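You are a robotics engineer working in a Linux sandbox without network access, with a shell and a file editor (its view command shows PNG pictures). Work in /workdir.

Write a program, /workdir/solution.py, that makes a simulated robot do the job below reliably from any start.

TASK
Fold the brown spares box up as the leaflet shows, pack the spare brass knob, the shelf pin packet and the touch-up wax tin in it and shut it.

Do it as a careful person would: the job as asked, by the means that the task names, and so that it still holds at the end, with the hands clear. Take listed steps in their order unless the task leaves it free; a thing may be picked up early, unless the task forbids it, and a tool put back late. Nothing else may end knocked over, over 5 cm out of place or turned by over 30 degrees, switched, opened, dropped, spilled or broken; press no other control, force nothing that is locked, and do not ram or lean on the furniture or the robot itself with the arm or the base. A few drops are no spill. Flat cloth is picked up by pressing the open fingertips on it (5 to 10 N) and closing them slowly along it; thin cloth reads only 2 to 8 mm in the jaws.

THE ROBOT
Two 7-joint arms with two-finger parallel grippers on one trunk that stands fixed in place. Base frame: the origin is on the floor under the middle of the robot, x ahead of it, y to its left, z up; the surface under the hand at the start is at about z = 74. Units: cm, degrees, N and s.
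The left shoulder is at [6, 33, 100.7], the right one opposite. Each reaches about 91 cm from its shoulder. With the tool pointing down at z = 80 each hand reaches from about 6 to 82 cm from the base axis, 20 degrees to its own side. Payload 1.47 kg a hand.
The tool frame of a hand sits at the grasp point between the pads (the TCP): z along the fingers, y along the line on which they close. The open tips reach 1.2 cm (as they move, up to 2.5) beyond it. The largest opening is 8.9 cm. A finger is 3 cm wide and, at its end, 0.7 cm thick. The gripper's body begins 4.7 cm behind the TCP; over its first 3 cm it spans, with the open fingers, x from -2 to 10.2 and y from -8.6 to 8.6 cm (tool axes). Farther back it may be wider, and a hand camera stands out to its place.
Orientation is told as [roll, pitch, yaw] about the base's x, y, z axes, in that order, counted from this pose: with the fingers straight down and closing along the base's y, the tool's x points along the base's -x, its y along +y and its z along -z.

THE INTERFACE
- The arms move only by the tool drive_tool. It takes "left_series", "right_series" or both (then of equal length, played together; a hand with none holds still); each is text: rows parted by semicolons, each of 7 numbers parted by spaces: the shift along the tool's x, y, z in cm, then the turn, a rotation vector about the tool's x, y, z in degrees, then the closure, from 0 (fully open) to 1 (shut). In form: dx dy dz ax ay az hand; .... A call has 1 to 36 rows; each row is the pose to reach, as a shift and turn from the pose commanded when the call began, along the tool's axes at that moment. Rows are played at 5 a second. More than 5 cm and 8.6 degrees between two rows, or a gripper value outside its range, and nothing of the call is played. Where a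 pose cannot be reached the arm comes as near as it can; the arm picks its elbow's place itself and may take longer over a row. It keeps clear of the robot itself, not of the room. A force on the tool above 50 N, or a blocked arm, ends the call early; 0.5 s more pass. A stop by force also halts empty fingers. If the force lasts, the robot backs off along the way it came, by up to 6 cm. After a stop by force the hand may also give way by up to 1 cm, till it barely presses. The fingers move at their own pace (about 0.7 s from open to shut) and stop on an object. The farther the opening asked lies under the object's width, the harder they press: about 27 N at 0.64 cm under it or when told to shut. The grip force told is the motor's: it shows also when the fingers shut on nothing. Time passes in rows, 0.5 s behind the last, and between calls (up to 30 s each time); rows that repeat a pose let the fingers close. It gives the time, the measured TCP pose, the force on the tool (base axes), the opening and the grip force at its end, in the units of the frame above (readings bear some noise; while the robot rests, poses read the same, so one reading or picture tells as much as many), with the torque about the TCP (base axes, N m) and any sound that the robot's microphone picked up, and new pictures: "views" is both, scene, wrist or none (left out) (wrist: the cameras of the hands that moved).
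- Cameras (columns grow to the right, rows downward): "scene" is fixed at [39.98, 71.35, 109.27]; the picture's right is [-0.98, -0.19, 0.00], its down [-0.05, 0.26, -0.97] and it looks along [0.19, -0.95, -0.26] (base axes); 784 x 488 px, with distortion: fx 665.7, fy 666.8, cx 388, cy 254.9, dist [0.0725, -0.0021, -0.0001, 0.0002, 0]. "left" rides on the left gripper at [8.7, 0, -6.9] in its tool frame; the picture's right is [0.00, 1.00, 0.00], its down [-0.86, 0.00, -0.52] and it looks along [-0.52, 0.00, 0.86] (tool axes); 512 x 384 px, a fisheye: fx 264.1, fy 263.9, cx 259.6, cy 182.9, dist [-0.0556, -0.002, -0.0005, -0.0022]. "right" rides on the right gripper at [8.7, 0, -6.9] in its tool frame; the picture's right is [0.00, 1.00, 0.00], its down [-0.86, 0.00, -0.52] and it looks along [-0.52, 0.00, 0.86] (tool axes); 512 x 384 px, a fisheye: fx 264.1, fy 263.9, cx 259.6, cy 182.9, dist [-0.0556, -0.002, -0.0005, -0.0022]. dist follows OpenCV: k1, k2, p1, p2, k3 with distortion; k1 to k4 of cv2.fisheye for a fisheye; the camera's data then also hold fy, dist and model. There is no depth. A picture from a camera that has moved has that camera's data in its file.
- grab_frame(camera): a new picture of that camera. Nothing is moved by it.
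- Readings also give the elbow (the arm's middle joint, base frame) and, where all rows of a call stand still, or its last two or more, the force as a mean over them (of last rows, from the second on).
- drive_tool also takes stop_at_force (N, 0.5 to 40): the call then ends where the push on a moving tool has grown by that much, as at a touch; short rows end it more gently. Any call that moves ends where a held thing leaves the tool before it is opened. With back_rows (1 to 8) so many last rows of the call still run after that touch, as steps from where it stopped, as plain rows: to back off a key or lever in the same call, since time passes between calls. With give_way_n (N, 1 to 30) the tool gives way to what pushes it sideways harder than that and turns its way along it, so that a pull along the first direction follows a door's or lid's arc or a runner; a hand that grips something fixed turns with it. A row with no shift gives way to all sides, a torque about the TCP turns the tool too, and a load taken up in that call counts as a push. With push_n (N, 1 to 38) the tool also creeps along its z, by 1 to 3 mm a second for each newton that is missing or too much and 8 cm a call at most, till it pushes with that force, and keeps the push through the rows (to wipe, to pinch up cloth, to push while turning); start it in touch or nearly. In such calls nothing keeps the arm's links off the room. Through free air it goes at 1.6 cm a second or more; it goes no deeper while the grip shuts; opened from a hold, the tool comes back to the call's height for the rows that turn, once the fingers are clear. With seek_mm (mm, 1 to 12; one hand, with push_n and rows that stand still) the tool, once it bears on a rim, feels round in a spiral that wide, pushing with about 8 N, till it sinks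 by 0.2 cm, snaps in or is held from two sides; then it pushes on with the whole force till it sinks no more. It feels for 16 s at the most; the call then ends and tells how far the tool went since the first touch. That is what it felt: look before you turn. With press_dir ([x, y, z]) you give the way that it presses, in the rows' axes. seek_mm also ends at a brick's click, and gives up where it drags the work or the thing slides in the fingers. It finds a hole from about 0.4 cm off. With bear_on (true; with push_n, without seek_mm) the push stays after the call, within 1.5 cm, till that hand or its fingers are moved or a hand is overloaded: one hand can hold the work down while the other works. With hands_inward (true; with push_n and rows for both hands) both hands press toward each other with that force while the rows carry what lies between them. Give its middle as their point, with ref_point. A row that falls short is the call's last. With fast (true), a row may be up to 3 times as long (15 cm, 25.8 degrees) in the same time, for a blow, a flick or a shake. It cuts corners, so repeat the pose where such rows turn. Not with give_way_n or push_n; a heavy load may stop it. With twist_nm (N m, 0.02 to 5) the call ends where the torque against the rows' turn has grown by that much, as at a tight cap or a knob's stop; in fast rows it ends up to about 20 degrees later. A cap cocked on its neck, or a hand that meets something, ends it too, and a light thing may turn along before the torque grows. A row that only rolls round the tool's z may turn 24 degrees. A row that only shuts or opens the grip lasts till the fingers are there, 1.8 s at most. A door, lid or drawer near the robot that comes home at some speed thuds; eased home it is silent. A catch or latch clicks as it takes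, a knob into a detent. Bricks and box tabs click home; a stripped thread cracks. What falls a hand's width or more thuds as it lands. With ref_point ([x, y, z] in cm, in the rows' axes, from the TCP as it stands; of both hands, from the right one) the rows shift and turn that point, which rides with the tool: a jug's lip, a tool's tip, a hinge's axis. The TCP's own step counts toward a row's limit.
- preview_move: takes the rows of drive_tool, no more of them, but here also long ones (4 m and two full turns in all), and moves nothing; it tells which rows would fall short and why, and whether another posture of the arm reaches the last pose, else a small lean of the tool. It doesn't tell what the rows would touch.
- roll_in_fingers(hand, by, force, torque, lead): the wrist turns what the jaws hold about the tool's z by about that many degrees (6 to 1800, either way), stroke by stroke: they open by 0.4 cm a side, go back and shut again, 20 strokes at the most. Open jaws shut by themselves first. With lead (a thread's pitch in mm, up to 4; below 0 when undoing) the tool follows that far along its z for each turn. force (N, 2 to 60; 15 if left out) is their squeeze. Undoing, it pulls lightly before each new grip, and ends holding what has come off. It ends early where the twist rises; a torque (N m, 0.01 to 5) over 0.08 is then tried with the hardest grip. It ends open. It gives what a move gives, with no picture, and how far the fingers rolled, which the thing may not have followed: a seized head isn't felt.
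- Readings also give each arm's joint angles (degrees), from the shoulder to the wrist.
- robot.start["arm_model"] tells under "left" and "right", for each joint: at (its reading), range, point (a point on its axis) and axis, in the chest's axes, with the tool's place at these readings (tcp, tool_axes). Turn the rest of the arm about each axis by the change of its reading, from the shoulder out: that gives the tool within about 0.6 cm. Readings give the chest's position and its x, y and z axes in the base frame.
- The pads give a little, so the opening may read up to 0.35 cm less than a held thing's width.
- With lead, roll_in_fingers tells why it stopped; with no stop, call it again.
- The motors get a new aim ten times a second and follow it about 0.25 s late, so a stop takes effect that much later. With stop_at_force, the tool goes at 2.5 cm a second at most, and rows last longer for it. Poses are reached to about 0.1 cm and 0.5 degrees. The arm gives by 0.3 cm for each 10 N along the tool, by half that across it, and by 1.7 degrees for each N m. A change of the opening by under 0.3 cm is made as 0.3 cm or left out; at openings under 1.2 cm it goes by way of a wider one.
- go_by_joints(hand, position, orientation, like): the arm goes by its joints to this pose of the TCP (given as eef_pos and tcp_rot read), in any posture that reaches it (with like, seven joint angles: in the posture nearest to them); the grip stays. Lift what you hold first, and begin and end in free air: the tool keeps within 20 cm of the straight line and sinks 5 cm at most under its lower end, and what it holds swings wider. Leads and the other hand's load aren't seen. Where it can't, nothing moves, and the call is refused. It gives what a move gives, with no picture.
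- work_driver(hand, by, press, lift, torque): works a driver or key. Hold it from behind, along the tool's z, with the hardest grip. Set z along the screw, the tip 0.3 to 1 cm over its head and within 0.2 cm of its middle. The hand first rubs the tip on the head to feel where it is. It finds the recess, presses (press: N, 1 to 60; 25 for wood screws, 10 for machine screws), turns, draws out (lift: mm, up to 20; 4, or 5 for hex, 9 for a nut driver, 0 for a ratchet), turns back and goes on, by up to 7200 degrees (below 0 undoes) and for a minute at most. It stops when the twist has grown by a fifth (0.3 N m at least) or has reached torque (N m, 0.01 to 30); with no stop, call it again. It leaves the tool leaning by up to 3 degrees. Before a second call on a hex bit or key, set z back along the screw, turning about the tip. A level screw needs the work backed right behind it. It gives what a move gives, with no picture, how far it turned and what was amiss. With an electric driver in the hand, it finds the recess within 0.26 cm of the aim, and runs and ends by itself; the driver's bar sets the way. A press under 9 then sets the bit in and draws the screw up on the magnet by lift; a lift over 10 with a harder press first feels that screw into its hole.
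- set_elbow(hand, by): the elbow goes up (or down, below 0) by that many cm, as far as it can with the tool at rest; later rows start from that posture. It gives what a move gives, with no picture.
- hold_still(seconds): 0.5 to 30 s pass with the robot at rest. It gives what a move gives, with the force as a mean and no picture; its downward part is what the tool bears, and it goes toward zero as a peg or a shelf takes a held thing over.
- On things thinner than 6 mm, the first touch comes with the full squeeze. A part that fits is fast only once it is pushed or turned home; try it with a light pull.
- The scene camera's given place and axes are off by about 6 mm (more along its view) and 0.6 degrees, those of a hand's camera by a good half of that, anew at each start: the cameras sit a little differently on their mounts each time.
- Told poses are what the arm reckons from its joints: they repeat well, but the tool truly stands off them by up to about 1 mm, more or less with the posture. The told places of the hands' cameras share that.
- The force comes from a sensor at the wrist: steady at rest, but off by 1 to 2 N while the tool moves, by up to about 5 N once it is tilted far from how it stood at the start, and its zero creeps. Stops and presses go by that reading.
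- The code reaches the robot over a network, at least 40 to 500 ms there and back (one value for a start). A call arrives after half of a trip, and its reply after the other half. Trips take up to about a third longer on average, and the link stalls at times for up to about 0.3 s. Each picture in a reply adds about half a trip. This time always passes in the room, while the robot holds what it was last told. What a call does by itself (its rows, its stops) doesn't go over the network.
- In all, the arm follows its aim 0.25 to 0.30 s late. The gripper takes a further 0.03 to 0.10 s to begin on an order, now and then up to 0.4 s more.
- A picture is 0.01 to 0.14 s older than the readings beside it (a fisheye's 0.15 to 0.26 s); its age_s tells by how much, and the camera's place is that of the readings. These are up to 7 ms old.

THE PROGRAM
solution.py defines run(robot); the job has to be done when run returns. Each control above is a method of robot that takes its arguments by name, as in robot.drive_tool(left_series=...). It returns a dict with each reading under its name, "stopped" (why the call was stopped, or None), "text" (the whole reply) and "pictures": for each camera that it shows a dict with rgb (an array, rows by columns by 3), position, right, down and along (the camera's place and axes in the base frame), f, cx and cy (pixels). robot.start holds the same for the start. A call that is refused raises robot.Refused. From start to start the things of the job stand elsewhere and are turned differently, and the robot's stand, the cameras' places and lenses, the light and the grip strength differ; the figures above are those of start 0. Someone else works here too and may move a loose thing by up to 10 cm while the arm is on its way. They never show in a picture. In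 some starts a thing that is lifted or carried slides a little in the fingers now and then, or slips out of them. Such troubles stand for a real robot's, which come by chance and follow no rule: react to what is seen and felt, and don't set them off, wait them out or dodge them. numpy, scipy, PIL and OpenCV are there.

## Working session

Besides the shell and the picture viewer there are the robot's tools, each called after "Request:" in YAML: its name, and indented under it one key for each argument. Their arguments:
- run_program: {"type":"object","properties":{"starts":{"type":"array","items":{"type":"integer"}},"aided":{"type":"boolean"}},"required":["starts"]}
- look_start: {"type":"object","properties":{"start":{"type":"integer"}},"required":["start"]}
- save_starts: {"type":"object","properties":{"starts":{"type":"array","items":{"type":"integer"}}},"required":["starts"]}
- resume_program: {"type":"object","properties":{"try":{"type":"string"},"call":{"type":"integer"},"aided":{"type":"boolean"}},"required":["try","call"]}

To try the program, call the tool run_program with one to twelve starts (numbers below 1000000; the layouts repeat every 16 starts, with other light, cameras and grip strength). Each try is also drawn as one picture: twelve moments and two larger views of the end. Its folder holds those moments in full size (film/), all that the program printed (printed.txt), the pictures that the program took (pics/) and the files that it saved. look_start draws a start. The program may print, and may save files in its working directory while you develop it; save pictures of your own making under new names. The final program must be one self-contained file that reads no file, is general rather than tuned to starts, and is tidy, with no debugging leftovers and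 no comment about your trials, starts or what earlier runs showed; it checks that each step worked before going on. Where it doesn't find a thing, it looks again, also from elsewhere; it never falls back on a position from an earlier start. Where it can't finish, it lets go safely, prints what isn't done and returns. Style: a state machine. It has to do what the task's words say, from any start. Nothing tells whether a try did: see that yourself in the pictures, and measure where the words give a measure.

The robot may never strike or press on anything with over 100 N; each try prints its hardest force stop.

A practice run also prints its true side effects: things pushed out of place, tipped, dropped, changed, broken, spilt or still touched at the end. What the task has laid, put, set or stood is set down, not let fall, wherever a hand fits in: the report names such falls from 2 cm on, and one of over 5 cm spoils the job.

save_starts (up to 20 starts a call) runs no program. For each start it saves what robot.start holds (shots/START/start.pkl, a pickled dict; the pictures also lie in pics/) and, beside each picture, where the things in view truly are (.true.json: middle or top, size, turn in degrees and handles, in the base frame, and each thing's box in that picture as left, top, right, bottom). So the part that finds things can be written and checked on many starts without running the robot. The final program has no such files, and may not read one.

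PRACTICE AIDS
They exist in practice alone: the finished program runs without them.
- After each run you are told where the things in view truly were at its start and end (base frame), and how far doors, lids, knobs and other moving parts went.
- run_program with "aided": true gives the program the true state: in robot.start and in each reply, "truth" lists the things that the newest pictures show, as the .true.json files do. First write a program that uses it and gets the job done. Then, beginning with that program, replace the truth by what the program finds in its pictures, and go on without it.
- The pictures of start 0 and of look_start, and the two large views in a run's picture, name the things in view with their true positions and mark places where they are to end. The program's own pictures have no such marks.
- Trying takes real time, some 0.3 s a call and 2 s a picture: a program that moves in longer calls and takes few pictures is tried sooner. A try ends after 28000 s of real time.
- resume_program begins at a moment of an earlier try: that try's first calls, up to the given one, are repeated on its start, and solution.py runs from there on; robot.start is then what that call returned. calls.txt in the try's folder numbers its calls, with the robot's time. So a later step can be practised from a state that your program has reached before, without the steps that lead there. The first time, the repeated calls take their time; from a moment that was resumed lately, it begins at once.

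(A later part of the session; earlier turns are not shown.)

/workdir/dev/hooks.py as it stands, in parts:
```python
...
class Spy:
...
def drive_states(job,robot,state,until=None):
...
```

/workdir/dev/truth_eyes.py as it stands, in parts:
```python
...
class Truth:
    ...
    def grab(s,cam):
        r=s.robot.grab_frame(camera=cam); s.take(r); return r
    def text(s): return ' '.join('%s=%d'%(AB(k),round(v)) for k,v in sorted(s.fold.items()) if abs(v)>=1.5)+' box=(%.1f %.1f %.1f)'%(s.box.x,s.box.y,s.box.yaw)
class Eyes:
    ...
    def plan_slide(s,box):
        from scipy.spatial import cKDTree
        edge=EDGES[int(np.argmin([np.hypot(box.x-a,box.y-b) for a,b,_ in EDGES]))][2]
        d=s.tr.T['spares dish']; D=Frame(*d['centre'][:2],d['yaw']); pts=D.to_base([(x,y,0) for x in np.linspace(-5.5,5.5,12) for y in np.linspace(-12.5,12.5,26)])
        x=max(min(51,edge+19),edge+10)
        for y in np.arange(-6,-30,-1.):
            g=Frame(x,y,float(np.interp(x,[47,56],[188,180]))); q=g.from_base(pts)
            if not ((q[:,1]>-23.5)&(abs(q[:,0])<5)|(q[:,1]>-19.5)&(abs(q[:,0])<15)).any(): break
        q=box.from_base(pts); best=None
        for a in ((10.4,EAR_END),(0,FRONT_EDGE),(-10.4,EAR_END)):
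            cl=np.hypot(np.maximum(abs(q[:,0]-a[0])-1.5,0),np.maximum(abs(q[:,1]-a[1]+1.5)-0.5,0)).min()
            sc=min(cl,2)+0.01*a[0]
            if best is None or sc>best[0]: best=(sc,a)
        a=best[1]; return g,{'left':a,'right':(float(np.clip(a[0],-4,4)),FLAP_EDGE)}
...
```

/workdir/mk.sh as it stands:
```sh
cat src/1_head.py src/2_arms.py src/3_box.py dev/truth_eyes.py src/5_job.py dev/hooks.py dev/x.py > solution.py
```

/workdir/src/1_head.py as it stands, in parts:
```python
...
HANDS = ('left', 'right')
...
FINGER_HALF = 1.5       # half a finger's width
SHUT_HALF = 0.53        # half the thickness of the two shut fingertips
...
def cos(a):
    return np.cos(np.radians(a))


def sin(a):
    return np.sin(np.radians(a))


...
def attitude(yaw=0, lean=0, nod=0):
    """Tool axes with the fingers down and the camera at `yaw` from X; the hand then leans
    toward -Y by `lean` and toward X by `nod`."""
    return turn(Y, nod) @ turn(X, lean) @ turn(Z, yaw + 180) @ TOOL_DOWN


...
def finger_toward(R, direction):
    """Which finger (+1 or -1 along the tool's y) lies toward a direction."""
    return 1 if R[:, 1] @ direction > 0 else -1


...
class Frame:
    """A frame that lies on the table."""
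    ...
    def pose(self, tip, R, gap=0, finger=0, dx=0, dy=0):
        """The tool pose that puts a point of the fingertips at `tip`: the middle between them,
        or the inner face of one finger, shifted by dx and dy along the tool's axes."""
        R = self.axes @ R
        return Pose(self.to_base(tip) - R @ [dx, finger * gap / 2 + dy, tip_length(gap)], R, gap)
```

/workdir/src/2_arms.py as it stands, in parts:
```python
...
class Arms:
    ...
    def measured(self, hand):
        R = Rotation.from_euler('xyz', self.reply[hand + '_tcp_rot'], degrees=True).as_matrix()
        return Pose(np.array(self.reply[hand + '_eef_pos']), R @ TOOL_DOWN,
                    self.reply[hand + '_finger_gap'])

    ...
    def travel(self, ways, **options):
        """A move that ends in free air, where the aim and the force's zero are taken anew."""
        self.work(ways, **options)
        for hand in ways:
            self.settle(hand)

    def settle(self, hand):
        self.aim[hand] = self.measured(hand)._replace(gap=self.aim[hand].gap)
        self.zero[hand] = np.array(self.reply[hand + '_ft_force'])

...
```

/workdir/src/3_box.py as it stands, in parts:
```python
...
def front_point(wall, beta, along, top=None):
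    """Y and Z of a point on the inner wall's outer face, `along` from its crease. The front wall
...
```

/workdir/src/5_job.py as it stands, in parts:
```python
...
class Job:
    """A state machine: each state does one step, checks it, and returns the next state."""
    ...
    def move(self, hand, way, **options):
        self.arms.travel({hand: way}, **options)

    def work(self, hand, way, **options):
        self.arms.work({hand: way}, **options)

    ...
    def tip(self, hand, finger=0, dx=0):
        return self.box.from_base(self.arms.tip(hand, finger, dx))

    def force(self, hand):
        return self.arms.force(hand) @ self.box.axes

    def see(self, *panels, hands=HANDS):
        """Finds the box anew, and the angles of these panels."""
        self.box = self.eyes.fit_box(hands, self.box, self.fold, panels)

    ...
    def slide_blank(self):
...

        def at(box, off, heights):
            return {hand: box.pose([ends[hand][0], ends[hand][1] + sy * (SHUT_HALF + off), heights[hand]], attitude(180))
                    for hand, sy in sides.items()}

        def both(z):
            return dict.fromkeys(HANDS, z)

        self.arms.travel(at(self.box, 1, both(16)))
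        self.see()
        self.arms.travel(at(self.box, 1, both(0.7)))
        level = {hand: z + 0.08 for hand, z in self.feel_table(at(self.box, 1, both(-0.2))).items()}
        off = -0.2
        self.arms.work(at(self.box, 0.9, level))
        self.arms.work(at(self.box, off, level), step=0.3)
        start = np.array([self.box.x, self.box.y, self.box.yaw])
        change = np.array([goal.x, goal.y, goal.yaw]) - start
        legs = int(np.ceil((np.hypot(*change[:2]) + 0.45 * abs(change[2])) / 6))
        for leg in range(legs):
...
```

```bash
cd /workdir && sed -n '/^def run/,$p' runs/028_start8/solution.py; sed -n 1,60p dev/base2.py
```

```text
def run(robot):
    b = Bot(robot); print(look(b, fr=True)); h='left'; f=fing(ori(0),[0,1,0])
    st = lambda *a: print(*a, f1(b.F(h)), f2(b.tip(h, f)), b.last['left_finger_gap'], b.last['left_gripper_force'], look(b, *FR[:4], cams=('scene', 'right')), b.extra())
    def P(beta, r, lean, gap=None):
        y, z = chain(90, beta, r, 68); R = ori(0, lean)
        if beta < 145: y -= 0.2
        else: z -= 0.15
        return b.pose([0, y, z - 0.15], R, min(6.5, y + 7.35) if gap is None else gap, f)
    st('start')
    for beta, r, lean, gap in ((105,3.9,12,6.0),(120,3.75,8,None),(135,3.6,4,None),(148,3.45,0,None),(160,3.3,0,None),(170,3.15,0,None),(180,3.0,0,None),(186,2.9,0,None)):
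        b.go(left=P(beta,r,lean,gap),step=0.3,astep=3); st(beta)
import numpy as np, cv2, pickle
from scipy.spatial.transform import Rotation as Rot
np.set_printoptions(precision=2, suppress=True)
R0 = np.diag([-1., 1., -1.])
HANDS = ('left', 'right')
OPEN = 8.88
def rpy2R(a): return Rot.from_euler('xyz', a, degrees=True).as_matrix() @ R0
def R2rpy(R): return Rot.from_matrix(R @ R0).as_euler('xyz', degrees=True)
def rot(ax, deg): return Rot.from_euler(ax, deg, degrees=True).as_matrix()
def tipz(gap): return 1.2 + np.sqrt(5.5**2 - (3.5465 - (8.88 - gap) / 2)**2) - 4.2039
def clos(gap): return float(np.clip(np.interp(gap, [0, 0.8, 2.21, 4.4, 6.69, 8.88], [1, .9, .75, .5, .25, 0]), 0, 1))
def cosd(a): return np.cos(np.radians(a))
def sind(a): return np.sin(np.radians(a))
def tand(a): return np.tan(np.radians(a))
def ori(yaw=0, rx=0, ry=0): return rot('y', ry) @ rot('x', rx) @ rot('z', yaw + 180) @ R0
def split(R, h):
    z = R[:, 2]; ax = np.cross([0, 0, -1.], z); n = np.linalg.norm(ax)
    sw = ax / max(n, 1e-9) * np.arctan2(n, -z[2])
    Rz = Rot.from_rotvec(-sw).as_matrix() @ R @ R0
    lo = -45 if h == 'left' else -315
    return np.array([*np.degrees(sw[:2]), (np.degrees(np.arctan2(Rz[1, 0], Rz[0, 0])) - lo) % 360 + lo])
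def join(a): return Rot.from_rotvec([a[0], a[1], 0], degrees=True).as_matrix() @ rot('z', a[2]) @ R0
def f2(v): return '(' + ' '.join('%.2f' % x for x in v) + ')'
def f1(v): return '(' + ' '.join('%.1f' % x for x in v) + ')'
class Bot:
    def __init__(s, robot):
        s.r = robot; s.last = robot.start; s.cmd = {}; s.gap = {}; s.zero = {h: np.zeros(3) for h in HANDS}; s.T = {}
        for h in HANDS:
            s.cmd[h] = s.meas(h); s.gap[h] = s.last[h + '_finger_gap']
        s.o = np.zeros(3); s.B = np.eye(3)
    def frame(s, c, yaw): s.o = np.array([c[0], c[1], 74.]); s.B = rot('z', yaw); s.yaw = yaw
    def meas(s, h): return np.array(s.last[h + '_eef_pos']), rpy2R(s.last[h + '_tcp_rot'])
    def F(s, h): return s.B.T @ (np.array(s.last[h + '_ft_force']) - s.zero[h])
    def tare(s, h): s.zero[h] = np.array(s.last[h + '_ft_force'])
    def pose(s, tip, Rb, gap=0, side=0, xo=0, yo=0):
        R = s.B @ Rb
        return (s.o + s.B @ np.array(tip, float) - R @ np.array([xo, side * max(gap, 0) / 2 + yo, tipz(max(gap, 0))]), R, gap)
    def tip(s, h, side=0, xo=0, yo=0):
        p, R = s.meas(h); g = s.last[h + '_finger_gap']
        return s.B.T @ (p + R @ np.array([xo, side * g / 2 + yo, tipz(g)]) - s.o)
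    def dense(s, h, way, step, astep):
        p0, Ra = s.cmd[h]; g0 = s.gap[h]; out = []; a0 = split(Ra, h)
        for p, R, g in way:
            a = split(R, h)
            n = int(max(1, np.ceil(np.linalg.norm(p - p0) / step), np.ceil(np.linalg.norm(a - a0) / astep)))
            while max(Rot.from_matrix(join(a0 + (a - a0) * k / n).T @ join(a0 + (a - a0) * (k + 1) / n)).magnitude() for k in range(n)) > np.radians(8.3): n += 1
            out += [(p0 + (p - p0) * k / n, join(a0 + (a - a0) * k / n), g0 + (g - g0) * k / n) for k in range(1, n + 1)]
            p0, a0, g0 = p, a, g
        return out
    def go(s, left=None, right=None, step=3.5, astep=8., views='none', free=False, **kw):
        ways = {h: s.dense(h, w if isinstance(w, list) else [w], step, astep) for h, w in (('left', left), ('right', right)) if w is not None}
        n = max(len(w) for w in ways.values())
        for w in ways.values(): w += [w[-1]] * (n - len(w))
        i = 0
        while i < n:
            j = min(n, i + 36); args = {}
            while any(Rot.from_matrix(s.cmd[h][1].T @ x[1]).magnitude() > 2.9 for h, w in ways.items() for x in w[i:j]): j -= 1
            for h, w in ways.items():
                p0, Ra = s.cmd[h]
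                args[h + '_series'] = ';'.join(' '.join('%.4f' % v for v in [*(Ra.T @ (p - p0)), *Rot.from_matrix(Ra.T @ R).as_rotvec(degrees=True), clos(g)]) for p, R, g in w[i:j])
```

View /workdir/runs/039_start1/film.png

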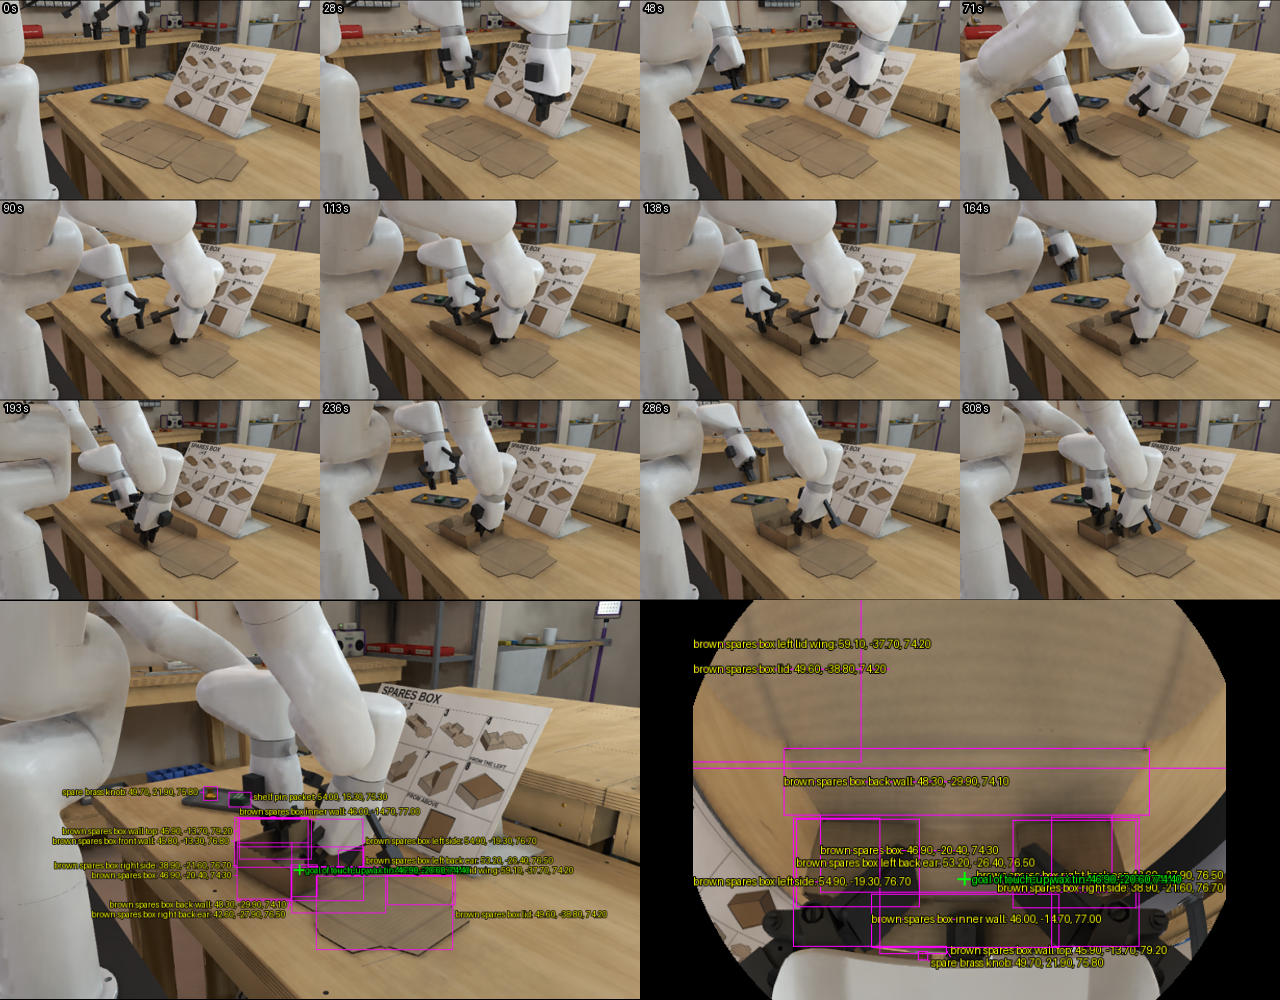

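```bash
cd /workdir && ls runs/039_start4/film runs/039_start0/film; cat runs/039_start4/calls.txt | head -30 | tr '\n' ';'; python3 -c "
import cv2,glob,numpy as np
f=sorted(glob.glob('runs/039_start4/film/*'))
im=[cv2.imread(x) for x in f]
print([i.shape for i in im])
"
```

```text
runs/039_start0/film:
00_0s.png
01_5s.png
02_10s.png
03_16s.png
04_22s.png
05_28s.png
06_28s.png
07_35s.png
08_37s.png
09_42s.png
10_49s.png
11_52s.png

runs/039_start4/film:
00_0s.png
01_5s.png
02_12s.png
03_24s.png
04_29s.png
05_35s.png
06_41s.png
07_46s.png
08_46s.png
09_57s.png
10_62s.png
11_67s.png
1 1.9 s drive_tool;2 3.9 s go_by_joints;3 5.4 s drive_tool;4 6.7 s go_by_joints;5 6.9 s grab_frame;6 7.2 s grab_frame;7 12.5 s drive_tool;8 14.7 s drive_tool;9 14.9 s grab_frame;10 15.2 s grab_frame;11 17.4 s drive_tool;12 18.8 s drive_tool;13 19.9 s drive_tool;14 21.5 s drive_tool;15 24.0 s drive_tool;16 26.6 s drive_tool;17 29.2 s drive_tool;18 31.8 s drive_tool;19 33.6 s drive_tool;20 35.4 s drive_tool;21 35.6 s grab_frame;22 35.9 s grab_frame;23 38.0 s drive_tool;24 39.0 s drive_tool;25 40.6 s drive_tool;26 42.8 s drive_tool;27 43.7 s drive_tool;28 45.9 s drive_tool;29 46.1 s grab_frame;30 47.8 s drive_tool;[(400, 640, 3), (400, 640, 3), (400, 640, 3), (400, 640, 3), (400, 640, 3), (400, 640, 3), (400, 640, 3), (400, 640, 3), (400, 640, 3), (400, 640, 3), (400, 640, 3), (400, 640, 3)]
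```

View /workdir/v/top.png

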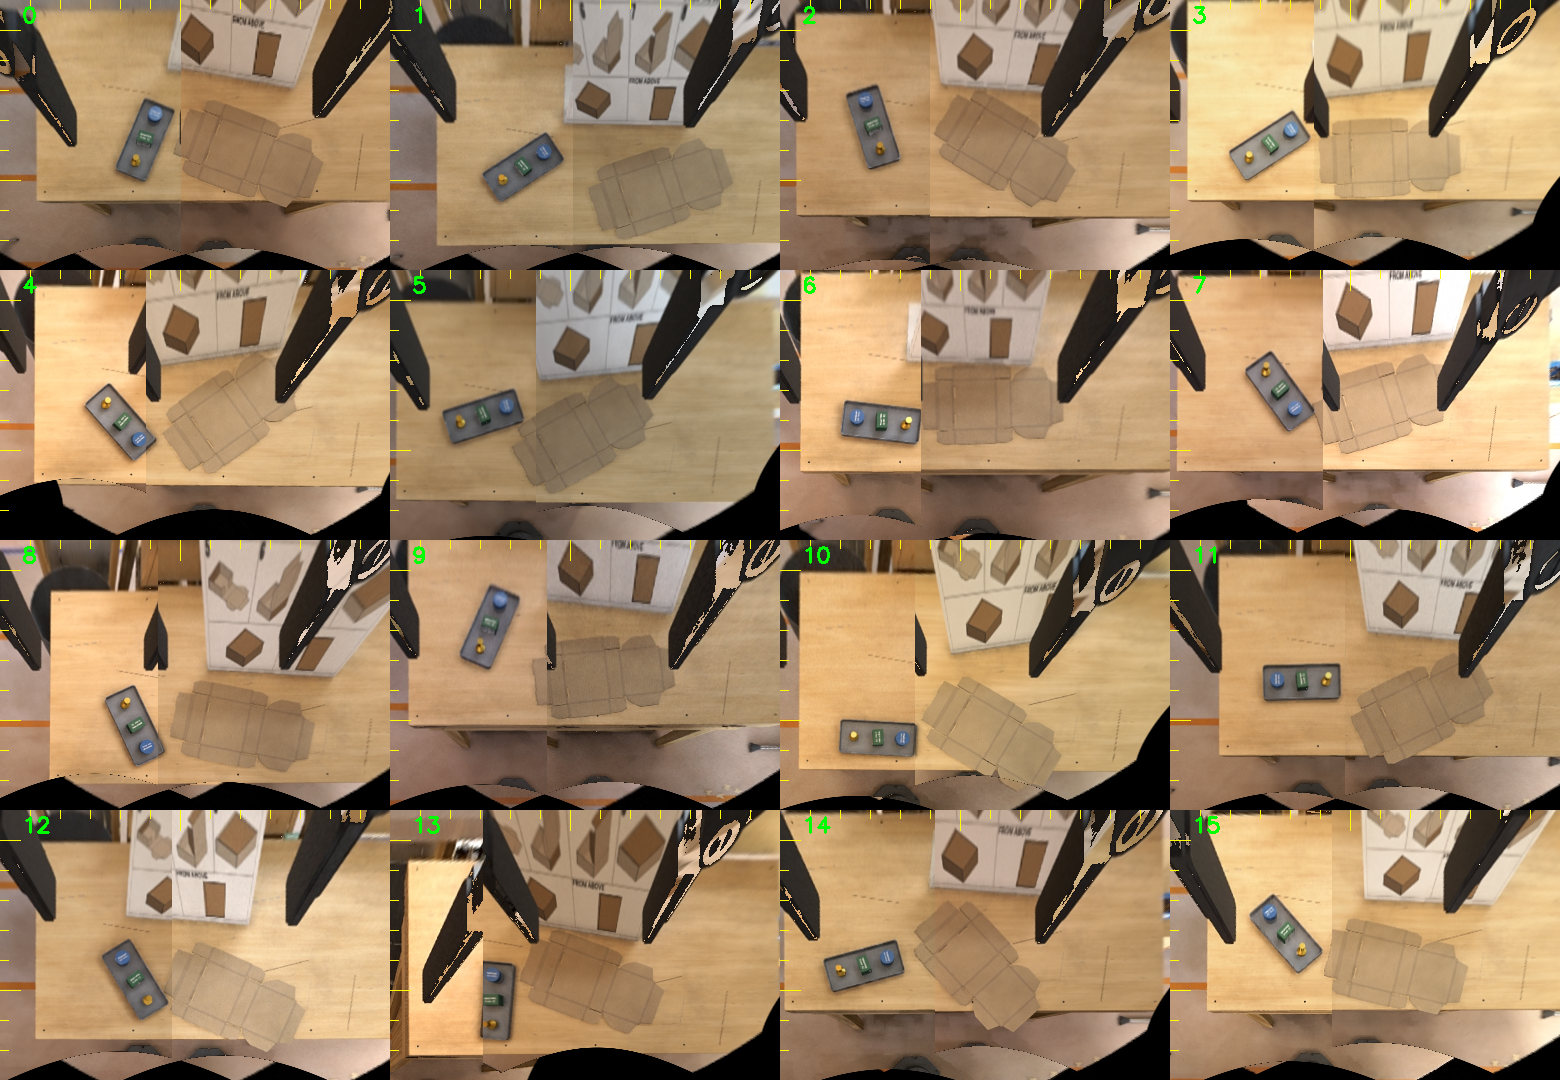

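```bash
cd /workdir && python3 -c "
import cv2,numpy as np
fs=['runs/039_start4/film/03_24s.png','runs/039_start4/film/04_29s.png','runs/039_start0/film/04_22s.png','runs/039_start0/film/05_28s.png']
im=[cv2.resize(cv2.imread(f)[130:380,120:560],None,fx=1.6,fy=1.6,interpolation=cv2.INTER_CUBIC) for f in fs]
cv2.imwrite('v/a.png',np.vstack([np.hstack(im[:2]),np.hstack(im[2:])]))"
```

```text
(no output)
```

View /workdir/v/a.png

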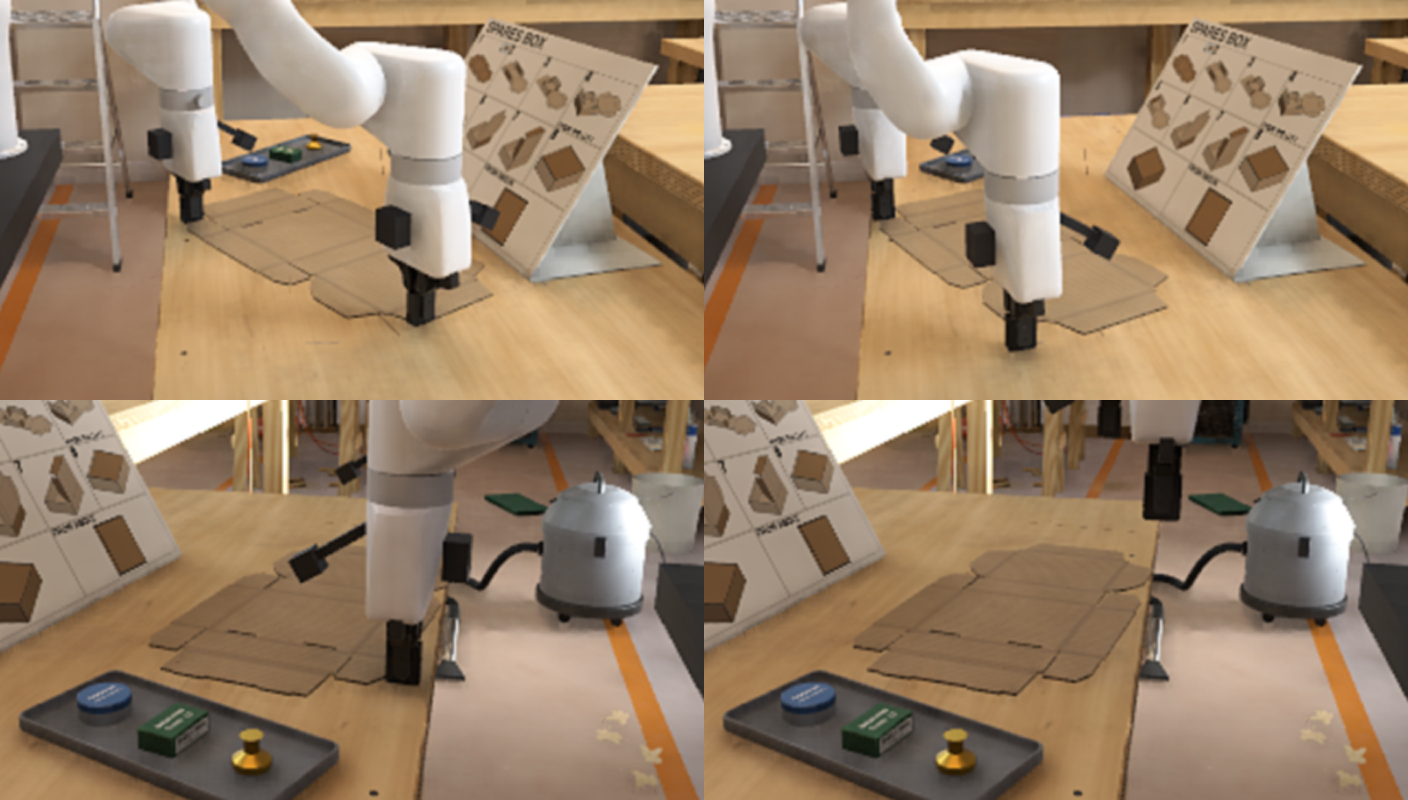

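```bash
cd /workdir && sed -n 160,192p runs/039_start1/calls.txt | tr '\n' ';'; python3 - <<'E'
import re
s=open('src/5_job.py').read()
a=s.index("        def at(box, off, heights):"); b=s.index("        self.see()\n        if np.hypot(self.box.x - goal.x")
new='''        level = dict.fromkeys(HANDS, 0.08)

        def at(box, off, z=0.0):
            return {hand: box.pose([ends[hand][0], ends[hand][1] + sy * (SHUT_HALF + off), level[hand] + z], attitude(180))
                    for hand, sy in sides.items()}

        def squeeze():
            for hand in HANDS:
                level[hand] += np.clip(0.08 - self.tip(hand)[2], -0.1, 0.1) + (self.force(hand)[2] > 4) * 0.06
            self.log('slide', off, self.tip('left'), self.tip('right'), self.force('left'), self.force('right'), truth=1)
            return (self.force('right')[1] - self.force('left')[1]) / 2

        self.arms.travel(at(self.box, 1, 16))
        self.see()
        self.arms.travel(at(self.box, 0.8, 0.8))
        self.arms.work(at(self.box, 0.8), step=0.3)
        off = -0.1
        for _ in range(5):
            self.arms.work(at(self.box, off), step=0.3)
            lack = 8 - squeeze()
            if lack < 1.5:
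                break
            off -= min(0.25, lack / 24)
        start = np.array([self.box.x, self.box.y, self.box.yaw])
        change = np.array([goal.x, goal.y, goal.yaw]) - start
        legs = int(np.ceil((np.hypot(*change[:2]) + 0.45 * abs(change[2])) / 6))
        for leg in range(legs):
            stations = [at(Frame(*start + t * change), off) for t in (leg + np.linspace(0, 1, 9)) / legs]
            self.arms.work({hand: [station[hand] for station in stations] for hand in HANDS})
            self.box = Frame(*start + (leg + 1) / legs * change)
            off -= np.clip((8 - squeeze()) / 24, -0.15, 0.15)
        self.arms.work(at(goal, 0.8), step=0.3)
        self.arms.travel(at(goal, 1, 16))
'''
s=s[:a].rstrip('\n')+'\n'+new+s[b:]
open('src/5_job.py','w').write(s)
E
cat > dev/x.py <<'E'
def run(robot):
    robot=Spy(robot); drive_states(Job(robot),robot,'survey','calibrate')
E
python3 - <<'E'
s=open('/workdir/dev/truth_eyes.py').read()
s=s.replace("d=s.tr.T['spares dish']; D=Frame(*d['centre'][:2],d['yaw']);","L=s.last_seen; P=np.array([L[n][0][:2] for n in L]); v=np.linalg.svd(P-P.mean(0))[2][0]; D=Frame(*P.mean(0),np.degrees(np.arctan2(v[1],v[0]))+90);")
open('/workdir/dev/truth_eyes.py','w').write(s)
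E
sh mk.sh
```

```text
160 269.7 s drive_tool;161 271.2 s drive_tool;162 273.2 s drive_tool;163 276.5 s drive_tool;164 278.3 s drive_tool;165 278.4 s grab_frame;166 278.5 s grab_frame;167 279.7 s drive_tool;168 281.9 s drive_tool;169 283.3 s drive_tool;170 285.5 s drive_tool;171 285.6 s grab_frame;172 286.9 s drive_tool;173 287.0 s grab_frame;174 287.1 s grab_frame;175 288.3 s drive_tool;176 291.9 s drive_tool;177 295.2 s drive_tool;178 295.2 s grab_frame;179 296.3 s drive_tool;180 297.6 s drive_tool;181 299.3 s drive_tool;182 300.1 s drive_tool;183 301.2 s drive_tool;184 303.1 s drive_tool;185 303.9 s drive_tool;186 305.3 s drive_tool;187 306.7 s drive_tool;188 307.6 s drive_tool;189 307.7 s grab_frame;
```

Request:
run_program:
  starts: [0,4,10]
  aided: true

```text
start 0: the program ran to its end; ended at 58 s after 60 calls; force stops 0; side effects: none; picture: runs/040_start0/film.png
truly, at the start (base frame, cm): brown spares box middle [60.2, -16.4, 74.1], turned 159.0 degrees; spare brass knob middle [55.8, 15.2, 75.8], turned -113.0 degrees; brown spares box inside top [60.2, -16.6, 74.3], turned 159.0 degrees; shelf pin packet middle [63.0, 12.1, 75.3], turned -107.0 degrees; touch-up wax tin middle [70.2, 9.1, 75.3], turned -113.0 degrees; brown spares box right back ear middle [47.0, -21.6, 74.1], turned to 0.0 degrees (shut 90.0, open 0.0); brown spares box right side middle [50.3, -12.7, 74.1], turned to -0.0 degrees (shut 90.0, open 0.0); spares dish middle [63.0, 12.1, 74.7], turned -113.0 degrees; brown spares box right lid wing middle [44.7, -30.8, 74.1], turned to 0.0 degrees (shut 90.0, open 0.0); brown spares box right front ear middle [53.8, -3.6, 74.1], turned to -0.0 degrees (shut 90.0, open 0.0); brown spares box back wall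 middle [56.8, -25.4, 74.1], turned to -0.0 degrees (shut 90.0, open 0.0); brown spares box lid middle [53.7, -33.9, 74.1], turned to -0.0 degrees (shut 90.0, open 0.0); brown spares box front wall middle [63.6, -7.5, 74.1], turned to -0.0 degrees (shut 90.0, open 0.0); brown spares box inner wall middle [65.5, -2.4, 74.1], turned to 0.0 degrees (shut 90.0, open 0.0); brown spares box wall top middle [64.6, -4.9, 74.1], turned to -0.0 degrees (shut 90.0, open 0.0); brown spares box lid flap middle [50.6, -41.9, 74.1], turned to 0.0 degrees (shut 90.0, open 0.0)
truly, at the end (base frame, cm): brown spares box middle [52.2, -17.6, 74.2], turned -177.0 degrees; spare brass knob middle [55.8, 15.2, 75.8], turned -113.0 degrees; brown spares box inside top [52.2, -17.8, 74.3], turned -177.0 degrees; shelf pin packet middle [63.0, 12.1, 75.3], turned -107.0 degrees; touch-up wax tin middle [70.2, 9.1, 75.3], turned -113.0 degrees; brown spares box lid flap middle [53.8, -44.8, 74.2], turned to -0.0 degrees (shut 90.0, open 0.0); brown spares box right front ear middle [41.0, -8.5, 74.2], turned to 1.1 degrees (shut 90.0, open 0.0); brown spares box right lid wing middle [43.8, -37.1, 74.2], turned to 0.0 degrees (shut 90.0, open 0.0); brown spares box lid middle [53.3, -36.2, 74.1], turned to 0.0 degrees (shut 90.0, open 0.0); brown spares box inner wall middle [51.3, -2.6, 74.2], turned to -0.0 degrees (shut 90.0, open 0.0); brown spares box wall top middle [51.4, -5.3, 74.2], turned to 0.0 degrees (shut 90.0, open 0.0); brown spares box front wall middle [51.6, -8.0, 74.2], turned to 0.0 degrees (shut 90.0, open 0.0); brown spares box left lid wing middle [62.8, -35.9, 74.2], turned to 0.0 degrees (shut 90.0, open 0.0); brown spares box right side middle [41.6, -18.2, 74.2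], turned to 0.1 degrees (shut 90.0, open 0.0); brown spares box back wall middle [52.7, -27.2, 74.2], turned to -0.0 degrees (shut 90.0, open 0.0); brown spares box right back ear middle [42.2, -27.7, 74.2], turned to 0.0 degrees (shut 90.0, open 0.0)
truly, parts that move: brown spares box right back ear turns from 90 (shut) to 0 (open) degrees: 0 at the start, 0 to 0 on the way, 0 at the end; brown spares box right side turns from 90 (shut) to 0 (open) degrees: -0 at the start, -0 to 0.2 on the way, 0.1 at the end; brown spares box right lid wing turns from 90 (shut) to 0 (open) degrees: 0 at the start, 0 to 0 on the way, 0 at the end; brown spares box right front ear turns from 90 (shut) to 0 (open) degrees: -0 at the start, -0 to 1.1 on the way, 1.1 at the end; brown spares box back wall turns from 90 (shut) to 0 (open) degrees: -0 at the start, -0.1 to -0 on the way, -0 at the end; brown spares box lid turns from 90 (shut) to 0 (open) degrees: -0 at the start, -0 to 0.1 on the way, 0 at the end; brown spares box front wall turns from 90 (shut) to 0 (open) degrees: -0 at the start, -0 to -0 on the way, 0 at the end; brown spares box inner wall turns from 90 (shut) to 0 (open) degrees: 0 at the start, 0 to 0 on the way, -0 at the end
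FAILED slide_blank call 32 the blank did not follow the hands
FAILED slide_blank call 60 the blank did not follow the hands

start 4: the program ran to its end; ended at 72 s after 62 calls; force stops 0; side effects: none; picture: runs/040_start4/film.png
truly, at the start (base frame, cm): brown spares box middle [59.5, -12.4, 74.1], turned -144.0 degrees; spare brass knob middle [64.6, 25.1, 75.8], turned 132.0 degrees; brown spares box inside top [59.6, -12.5, 74.3], turned -144.0 degrees; shelf pin packet middle [58.8, 19.9, 75.3], turned 138.0 degrees; touch-up wax tin middle [53.0, 14.7, 75.3], turned 132.0 degrees; brown spares box right front ear middle [45.3, -10.6, 74.1], turned to -0.0 degrees (shut 90.0, open 0.0); brown spares box right side middle [50.9, -18.5, 74.1], turned to -0.0 degrees (shut 90.0, open 0.0); brown spares box front wall middle [53.9, -4.6, 74.1], turned to -0.0 degrees (shut 90.0, open 0.0); brown spares box wall top middle [52.3, -2.4, 74.1], turned to -0.0 degrees (shut 90.0, open 0.0); brown spares box inner wall middle [50.7, -0.2, 74.1], turned to 0.0 degrees (shut 90.0, open 0.0); spares dish middle [58.8, 19.9, 74.7], turned 132.0 degrees; brown spares box right back ear middle [56.5, -26.2, 74.1], turned to 0.0 degrees (shut 90.0, open 0.0); brown spares box left front ear middle [62.4, 1.7, 74.1], turned to -0.0 degrees (shut 90.0, open 0.0); brown spares box back wall middle [65.1, -20.1, 74.1], turned to -0.0 degrees (shut 90.0, open 0.0); brown spares box left side middle [68.1, -6.2, 74.1], turned to -0.0 degrees (shut 90.0, open 0.0); brown spares box right lid wing middle [62.8, -33.3, 74.1], turned to 0.0 degrees (shut 90.0, open 0.0)
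truly, at the end (base frame, cm): brown spares box middle [51.3, -18.4, 74.2], turned -174.0 degrees; spare brass knob middle [64.6, 25.1, 75.8], turned 132.0 degrees; brown spares box inside top [51.3, -18.6, 74.3], turned -174.0 degrees; shelf pin packet middle [58.8, 19.9, 75.3], turned 138.0 degrees; touch-up wax tin middle [53.0, 14.7, 75.3], turned 132.0 degrees; brown spares box lid flap middle [53.9, -45.5, 74.2], turned to -0.0 degrees (shut 90.0, open 0.0); brown spares box right front ear middle [39.8, -9.7, 74.2], turned to 0.0 degrees (shut 90.0, open 0.0); brown spares box inner wall middle [49.8, -3.5, 74.2], turned to -0.0 degrees (shut 90.0, open 0.0); brown spares box wall top middle [50.1, -6.2, 74.2], turned to -0.0 degrees (shut 90.0, open 0.0); brown spares box right lid wing middle [43.7, -38.2, 74.2], turned to 0.0 degrees (shut 90.0, open 0.0); brown spares box lid middle [53.1, -37.0, 74.2], turned to 0.0 degrees (shut 90.0, open 0.0); brown spares box front wall middle [50.4, -8.9, 74.2], turned to 0.0 degrees (shut 90.0, open 0.0); brown spares box right side middle [40.8, -19.4, 74.2], turned to 0.0 degrees (shut 90.0, open 0.0); brown spares box left lid wing middle [62.6, -36.3, 74.2], turned to 0.0 degrees (shut 90.0, open 0.0); brown spares box back wall middle [52.2, -28.0, 74.2], turned to -0.0 degrees (shut 90.0, open 0.0); brown spares box right back ear middle [41.7, -28.9, 74.2], turned to 0.0 degrees (shut 90.0, open 0.0)
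truly, parts that move: brown spares box right front ear turns from 90 (shut) to 0 (open) degrees: -0 at the start, -0.1 to -0 on the way, 0 at the end; brown spares box right side turns from 90 (shut) to 0 (open) degrees: -0 at the start, -0 to -0 on the way, 0 at the end; brown spares box front wall turns from 90 (shut) to 0 (open) degrees: -0 at the start, -0 to -0 on the way, 0 at the end; brown spares box wall top turns from 90 (shut) to 0 (open) degrees: -0 at the start, -0 to -0 on the way, -0 at the end; brown spares box inner wall turns from 90 (shut) to 0 (open) degrees: 0 at the start, 0 to 0 on the way, -0 at the end; brown spares box right back ear turns from 90 (shut) to 0 (open) degrees: 0 at the start, 0 to 0 on the way, 0 at the end; brown spares box left front ear turns from 90 (shut) to 0 (open) degrees: -0 at the start, -0 to -0 on the way, 0 at the end; brown spares box back wall turns from 90 (shut) to 0 (open) degrees: -0 at the start, -0 to -0 on the way, -0 at the end
FAILED slide_blank call 34 the blank did not follow the hands
done  box=(51.3 -18.4 185.5)

start 10: the program ran to its end; ended at 76 s after 62 calls; force stops 0; side effects: none; picture: runs/040_start10/film.png
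truly, at the start (base frame, cm): brown spares box middle [48.2, -5.3, 74.1], turned 150.0 degrees; spare brass knob middle [44.4, 35.4, 75.8], turned 177.0 degrees; brown spares box inside top [48.2, -5.4, 74.3], turned 150.0 degrees; shelf pin packet middle [44.0, 27.6, 75.3], turned -177.0 degrees; touch-up wax tin middle [43.6, 19.8, 75.3], turned 177.0 degrees; brown spares box right side middle [39.1, 0.0, 74.1], turned to -0.0 degrees (shut 90.0, open 0.0); brown spares box back wall middle [43.4, -13.6, 74.1], turned to -0.0 degrees (shut 90.0, open 0.0); brown spares box front wall middle [53.0, 3.0, 74.1], turned to -0.0 degrees (shut 90.0, open 0.0); brown spares box right back ear middle [34.3, -8.2, 74.1], turned to 0.0 degrees (shut 90.0, open 0.0); brown spares box wall top middle [54.4, 5.4, 74.1], turned to -0.0 degrees (shut 90.0, open 0.0); brown spares box left side middle [57.4, -10.6, 74.1], turned to -0.0 degrees (shut 90.0, open 0.0); brown spares box right front ear middle [44.0, 8.4, 74.1], turned to -0.0 degrees (shut 90.0, open 0.0); brown spares box inner wall middle [55.8, 7.7, 74.1], turned to -0.0 degrees (shut 90.0, open 0.0); brown spares box left back ear middle [52.6, -18.8, 74.1], turned to 0.0 degrees (shut 90.0, open 0.0); brown spares box left front ear middle [62.3, -2.1, 74.1], turned to -0.0 degrees (shut 90.0, open 0.0); brown spares box lid middle [38.9, -21.4, 74.1], turned to -0.0 degrees (shut 90.0, open 0.0)
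truly, at the end (base frame, cm): brown spares box middle [50.9, -6.8, 74.2], turned -177.0 degrees; spare brass knob middle [44.4, 35.4, 75.8], turned 177.0 degrees; brown spares box inside top [50.9, -7.0, 74.3], turned -177.0 degrees; shelf pin packet middle [44.0, 27.6, 75.3], turned -177.0 degrees; touch-up wax tin middle [43.6, 19.8, 75.3], turned 177.0 degrees; brown spares box right front ear middle [39.7, 2.2, 74.2], turned to -0.0 degrees (shut 90.0, open 0.0); brown spares box lid flap middle [52.5, -34.0, 74.2], turned to -0.0 degrees (shut 90.0, open 0.0); brown spares box wall top middle [50.1, 5.5, 74.2], turned to 0.0 degrees (shut 90.0, open 0.0); brown spares box front wall middle [50.3, 2.7, 74.2], turned to 0.0 degrees (shut 90.0, open 0.0); brown spares box inner wall middle [50.0, 8.1, 74.2], turned to 0.0 degrees (shut 90.0, open 0.0); brown spares box right side middle [40.3, -7.5, 74.2], turned to -0.0 degrees (shut 90.0, open 0.0); brown spares box lid middle [52.0, -25.4, 74.2], turned to 0.0 degrees (shut 90.0, open 0.0); brown spares box right lid wing middle [42.5, -26.3, 74.2], turned to 0.0 degrees (shut 90.0, open 0.0); brown spares box left lid wing middle [61.5, -25.1, 74.2], turned to 0.0 degrees (shut 90.0, open 0.0); brown spares box left front ear middle [60.8, 3.5, 74.2], turned to 0.0 degrees (shut 90.0, open 0.0); brown spares box right back ear middle [40.9, -17.0, 74.2], turned to 0.0 degrees (shut 90.0, open 0.0)
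truly, parts that move: brown spares box right side turns from 90 (shut) to 0 (open) degrees: -0 at the start, -0 to -0 on the way, -0 at the end; brown spares box back wall turns from 90 (shut) to 0 (open) degrees: -0 at the start, -0 to -0 on the way, -0 at the end; brown spares box front wall turns from 90 (shut) to 0 (open) degrees: -0 at the start, -0 to -0 on the way, 0 at the end; brown spares box right back ear turns from 90 (shut) to 0 (open) degrees: 0 at the start, 0 to 0 on the way, 0 at the end; brown spares box wall top turns from 90 (shut) to 0 (open) degrees: -0 at the start, -0 to -0 on the way, 0 at the end; brown spares box left side turns from 90 (shut) to 0 (open) degrees: -0 at the start, -0 to -0 on the way, 0 at the end; brown spares box right front ear turns from 90 (shut) to 0 (open) degrees: -0 at the start, -0 to -0 on the way, -0 at the end; brown spares box inner wall turns from 90 (shut) to 0 (open) degrees: -0 at the start, -0 to -0 on the way, 0 at the end
FAILED slide_blank call 34 the blank did not follow the hands
FAILED slide_blank call 62 the blank did not follow the hands
```

```bash
cd /workdir && for s in 0 4 10; do echo == $s; grep -v '^   q' runs/040_start$s/log.txt | cut -c1-170 | head -18; done
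```

```text
== 0
== survey call 0 t <function Spy.__getattr__.<locals>.g at 0x7f29bf7b1620> 16:41:17
== slide_blank call 6 t 0 16:41:34
  see  box=(60.2 -16.4 159.4) 
slide -0.10 (10.39 -13.29 0.08) (3.91 29.54 0.31) (1.10 -2.36 0.60) (0.39 0.68 3.60)  box=(60.2 -16.6 159.7)
slide -0.35 (10.40 -13.26 0.08) (3.90 29.49 0.27) (0.87 -4.59 0.70) (1.10 3.62 6.10)  box=(60.2 -16.6 159.7)
slide -0.51 (10.41 -13.22 0.05) (3.87 29.26 0.31) (0.89 -6.07 1.20) (0.08 2.91 5.20)  box=(60.2 -16.6 159.8)
slide -0.66 (10.39 -13.15 0.07) (3.82 29.14 0.28) (1.49 -6.81 1.10) (0.78 4.46 7.80)  box=(60.1 -16.6 159.8)
slide -0.76 (10.39 -13.15 0.07) (3.82 29.05 0.28) (1.79 -7.34 1.70) (0.93 4.62 8.20)  box=(60.1 -16.6 159.8)
slide -0.84 (10.29 -12.87 0.08) (3.87 29.01 0.28) (0.38 -6.17 1.00) (2.86 3.21 10.10)  box=(57.7 -16.8 167.1)
slide -0.98 (10.32 -12.67 0.09) (3.88 28.90 0.27) (0.21 -5.80 1.40) (2.25 2.91 9.40)  box=(55.3 -16.9 174.9)
slide -1.13 (10.35 -12.36 0.05) (3.87 28.78 0.28) (0.62 -3.93 1.50) (2.61 2.38 8.70)  box=(53.0 -17.1 182.5)
  see  box=(53.1 -18.4 182.8) 
FAILED the blank did not follow the hands
== slide_blank call 39 t 0 16:44:18
  see  box=(53.1 -18.4 182.8) 
slide -0.10 (10.44 -13.28 0.02) (3.97 29.73 0.27) (0.25 -3.02 0.40) (0.11 2.20 2.90)  box=(53.1 -18.6 183.0)
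slide -0.32 (10.46 -13.06 0.04) (3.93 29.52 0.30) (0.42 -3.62 -0.10) (-0.58 2.43 3.50)  box=(53.1 -18.8 183.0)
slide -0.53 (10.44 -13.00 0.05) (3.87 29.42 0.28) (1.17 -4.86 0.20) (0.38 3.69 6.70)  box=(53.1 -18.8 183.1)
== 4
== survey call 0 t <function Spy.__getattr__.<locals>.g at 0x7f5d3ba85620> 16:41:17
== slide_blank call 6 t 0 16:41:36
  see  box=(59.5 -12.4 215.7) 
slide -0.10 (10.48 -13.07 0.23) (3.93 29.70 0.30) (0.12 -2.06 3.50) (0.26 1.91 2.40)  box=(59.5 -12.3 215.9)
slide -0.35 (10.46 -12.90 0.24) (3.94 29.46 0.34) (0.28 -3.04 5.80) (0.17 1.60 3.60)  box=(59.5 -12.3 215.9)
slide -0.59 (10.43 -12.62 0.25) (3.93 29.36 0.35) (-0.07 -3.52 6.30) (0.83 2.36 5.10)  box=(59.5 -12.3 215.9)
slide -0.80 (10.45 -12.41 0.26) (3.91 29.08 0.34) (0.15 -4.42 7.90) (0.65 2.61 5.50)  box=(59.5 -12.3 215.9)
slide -0.98 (10.44 -12.22 0.26) (3.93 28.97 0.34) (0.10 -4.14 7.80) (0.71 2.69 5.60)  box=(59.5 -12.3 215.7)
slide -1.18 (10.37 -11.63 0.26) (3.59 28.47 0.34) (-1.18 3.11 5.60) (-3.08 0.39 7.10)  box=(57.9 -13.4 209.8)
slide -1.33 (10.28 -11.51 0.24) (3.48 28.24 0.31) (-1.72 2.87 5.70) (-3.64 -0.05 8.40)  box=(56.2 -14.5 202.9)
slide -1.48 (10.27 -11.37 0.27) (3.47 28.08 0.29) (-1.54 1.87 6.00) (-3.60 0.37 9.00)  box=(54.3 -15.8 195.7)
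slide -1.63 (10.15 -11.20 0.22) (3.37 27.89 0.26) (-3.17 1.85 7.60) (-4.34 -0.36 11.10)  box=(52.5 -17.1 188.7)
  see  box=(52.6 -18.8 188.5) 
FAILED the blank did not follow the hands
== slide_blank call 41 t 0 16:45:04
  see  box=(52.6 -18.8 188.5) 
slide -0.10 (10.34 -13.11 0.26) (3.95 29.70 0.29) (-0.49 -1.24 2.20) (0.01 1.41 2.90)  box=(52.6 -18.7 188.5)
slide -0.35 (10.34 -12.85 0.28) (3.91 29.52 0.28) (0.11 -2.65 4.30) (0.80 2.00 4.40)  box=(52.6 -18.7 188.5)
== 10
== survey call 0 t <function Spy.__getattr__.<locals>.g at 0x7f11a6f45620> 16:41:17
== slide_blank call 6 t 0 16:41:44
  see  box=(48.2 -5.3 149.9) 
slide -0.10 (-0.05 -17.80 0.33) (-0.05 29.59 0.26) (0.43 -1.94 3.80) (0.35 2.40 4.50)  box=(48.3 -5.2 149.8)
slide -0.34 (-0.06 -17.67 0.31) (-0.07 29.35 0.26) (1.11 -2.71 4.70) (0.21 3.82 5.40)  box=(48.3 -5.2 149.8)
slide -0.54 (-0.12 -17.49 0.32) (-0.14 29.13 0.27) (1.63 -3.22 5.90) (0.56 4.02 8.00)  box=(48.3 -5.2 149.8)
slide -0.72 (-0.13 -17.27 0.33) (-0.11 28.91 0.29) (0.33 -3.16 5.60) (0.40 4.50 7.80)  box=(48.3 -5.2 149.8)
slide -0.90 (-0.13 -17.14 0.34) (-0.10 28.80 0.29) (0.36 -3.02 5.50) (0.61 6.13 11.20)  box=(48.3 -5.2 149.8)
slide -1.04 (-0.31 -16.79 0.34) (-0.06 28.49 0.28) (-1.27 -1.68 6.50) (4.79 -0.70 9.70)  box=(49.0 -6.0 156.7)
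slide -1.19 (-0.30 -16.61 0.32) (-0.02 28.33 0.28) (-2.61 -2.03 6.40) (5.92 0.12 12.10)  box=(49.6 -6.8 164.3)
slide -1.34 (-0.40 -16.43 0.32) (-0.11 28.25 0.28) (-2.96 -2.02 8.30) (4.73 -0.26 10.90)  box=(50.3 -7.8 172.0)
slide -1.49 (-0.40 -16.28 0.31) (-0.11 28.12 0.27) (-2.17 -3.34 9.50) (4.07 -0.52 9.90)  box=(51.0 -8.7 179.5)
  see  box=(51.0 -8.1 179.8) 
FAILED the blank did not follow the hands
== slide_blank call 41 t 0 16:45:11
  see  box=(51.0 -8.1 179.8) 
slide -0.10 (10.35 -13.06 0.33) (3.97 29.80 0.07) (0.41 -2.20 4.20) (-0.01 3.10 -0.60)  box=(51.0 -8.1 179.8)
slide -0.32 (10.33 -12.88 0.35) (4.00 29.72 0.11) (0.31 -2.40 5.10) (-0.81 4.80 -0.80)  box=(51.0 -8.0 179.8)
```

```bash
cd /workdir && python3 - <<'E'
s=open('src/5_job.py').read()
s=s.replace('''            return {hand: box.pose([ends[hand][0], ends[hand][1] + sy * (SHUT_HALF + off), level[hand] + z], attitude(180))
                    for hand, sy in sides.items()}''','''            return {hand: box.pose([ends[hand][0], ends[hand][1] + sy * off, level[hand] + z], attitude(-90 * sy),
                                   dx=FINGER_HALF) for hand, sy in sides.items()}''')
s=s.replace("lack = 8 - squeeze()","lack = 7 - squeeze()").replace("np.clip((8 - squeeze()) / 24","np.clip((7 - squeeze()) / 24")
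open('src/5_job.py','w').write(s)
s=open('dev/truth_eyes.py').read()
s=s.replace("np.hypot(np.maximum(abs(q[:,0]-a[0])-1.5,0),np.maximum(abs(q[:,1]-a[1]+1.5)-0.5,0))","np.hypot(np.maximum(abs(q[:,0]-a[0])-0.6,0),np.maximum(abs(q[:,1]-a[1]+2)-2,0))")
open('dev/truth_eyes.py','w').write(s)
E
cat >> dev/hooks.py <<'E'
def resumed(robot,grip=None):
    job=JOB[0]=Job(robot); tr=job.eyes.tr
    for c in ('scene','left','right'): tr.grab(c)
    job.box=tr.box; job.fold=Counter(tr.fold); job.grip=grip
    for h in HANDS:
        if not grip or grip[0]!=h: job.arms.settle(h)
    job.log('resumed',tr.text()); return job
E
cat > dev/x.py <<'E'
def roll_test(self,stations):
    inner = finger_toward(attitude(180), Y)
    def by_back(y, z, lean, gap): return self.box.pose([0, y, z], attitude(180, lean), gap, inner, dy=0.3 * inner)
    def by_pad(beta, along, lean):
        y, z = front_point(90, beta, along, 68)
        y, z = (y - 0.2, z - 0.15) if beta < 145 else (y, z - 0.3)
        gap=(y+7.35)*cos(lean)+max(0,-sin(lean))*(5.05-z)
        return self.box.pose([0, y, z], attitude(180, lean), 6 if beta < 110 else gap, inner)
    self.move('left', by_back(-16.5, 5, 32, 0))
    way = [by_back(*front_point(wall, 10, 2.9), 32, 0) for wall in (35, 45, 55, 65)]
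    way += [by_back(*front_point(*shape), 32, 6.5) for shape in ((82, 15, 3.5), (88, 30, 3.8))]
    self.work('left', way, step=0.8)
    self.work('left', [by_back(*front_point(wall, beta, 4), lean, 6.5) for wall, beta, lean in ((90, 55, 28), (90, 78, 22), (88, 100, 15))], step=0.4, turn_step=3)
    for st in stations:
        p=by_pad(*st); self.work('left', p, step=0.3, turn_step=3)
        self.log('roll', st[0], self.force('left'), self.tip('left', inner), p.gap, self.arms.measured('left').gap, self.arms.reply['left_gripper_force'], truth=st[0]>140)
def run(robot):
    robot=Spy(robot)
    if robot.start['clock']<1: return drive_states(Job(robot),robot,'survey','calibrate')
    job=resumed(robot,('right',6.9))
    roll_test(job,((105,3.9,12),(120,3.85,6),(135,3.85,0),(148,3.85,-6),(158,3.85,-12),(165,3.8,-12),(170,3.7,-12),(175,3.6,-12),(180,3.5,-12),(186,3.4,-8)))
E
sh mk.sh
```

```text
(no output)
```

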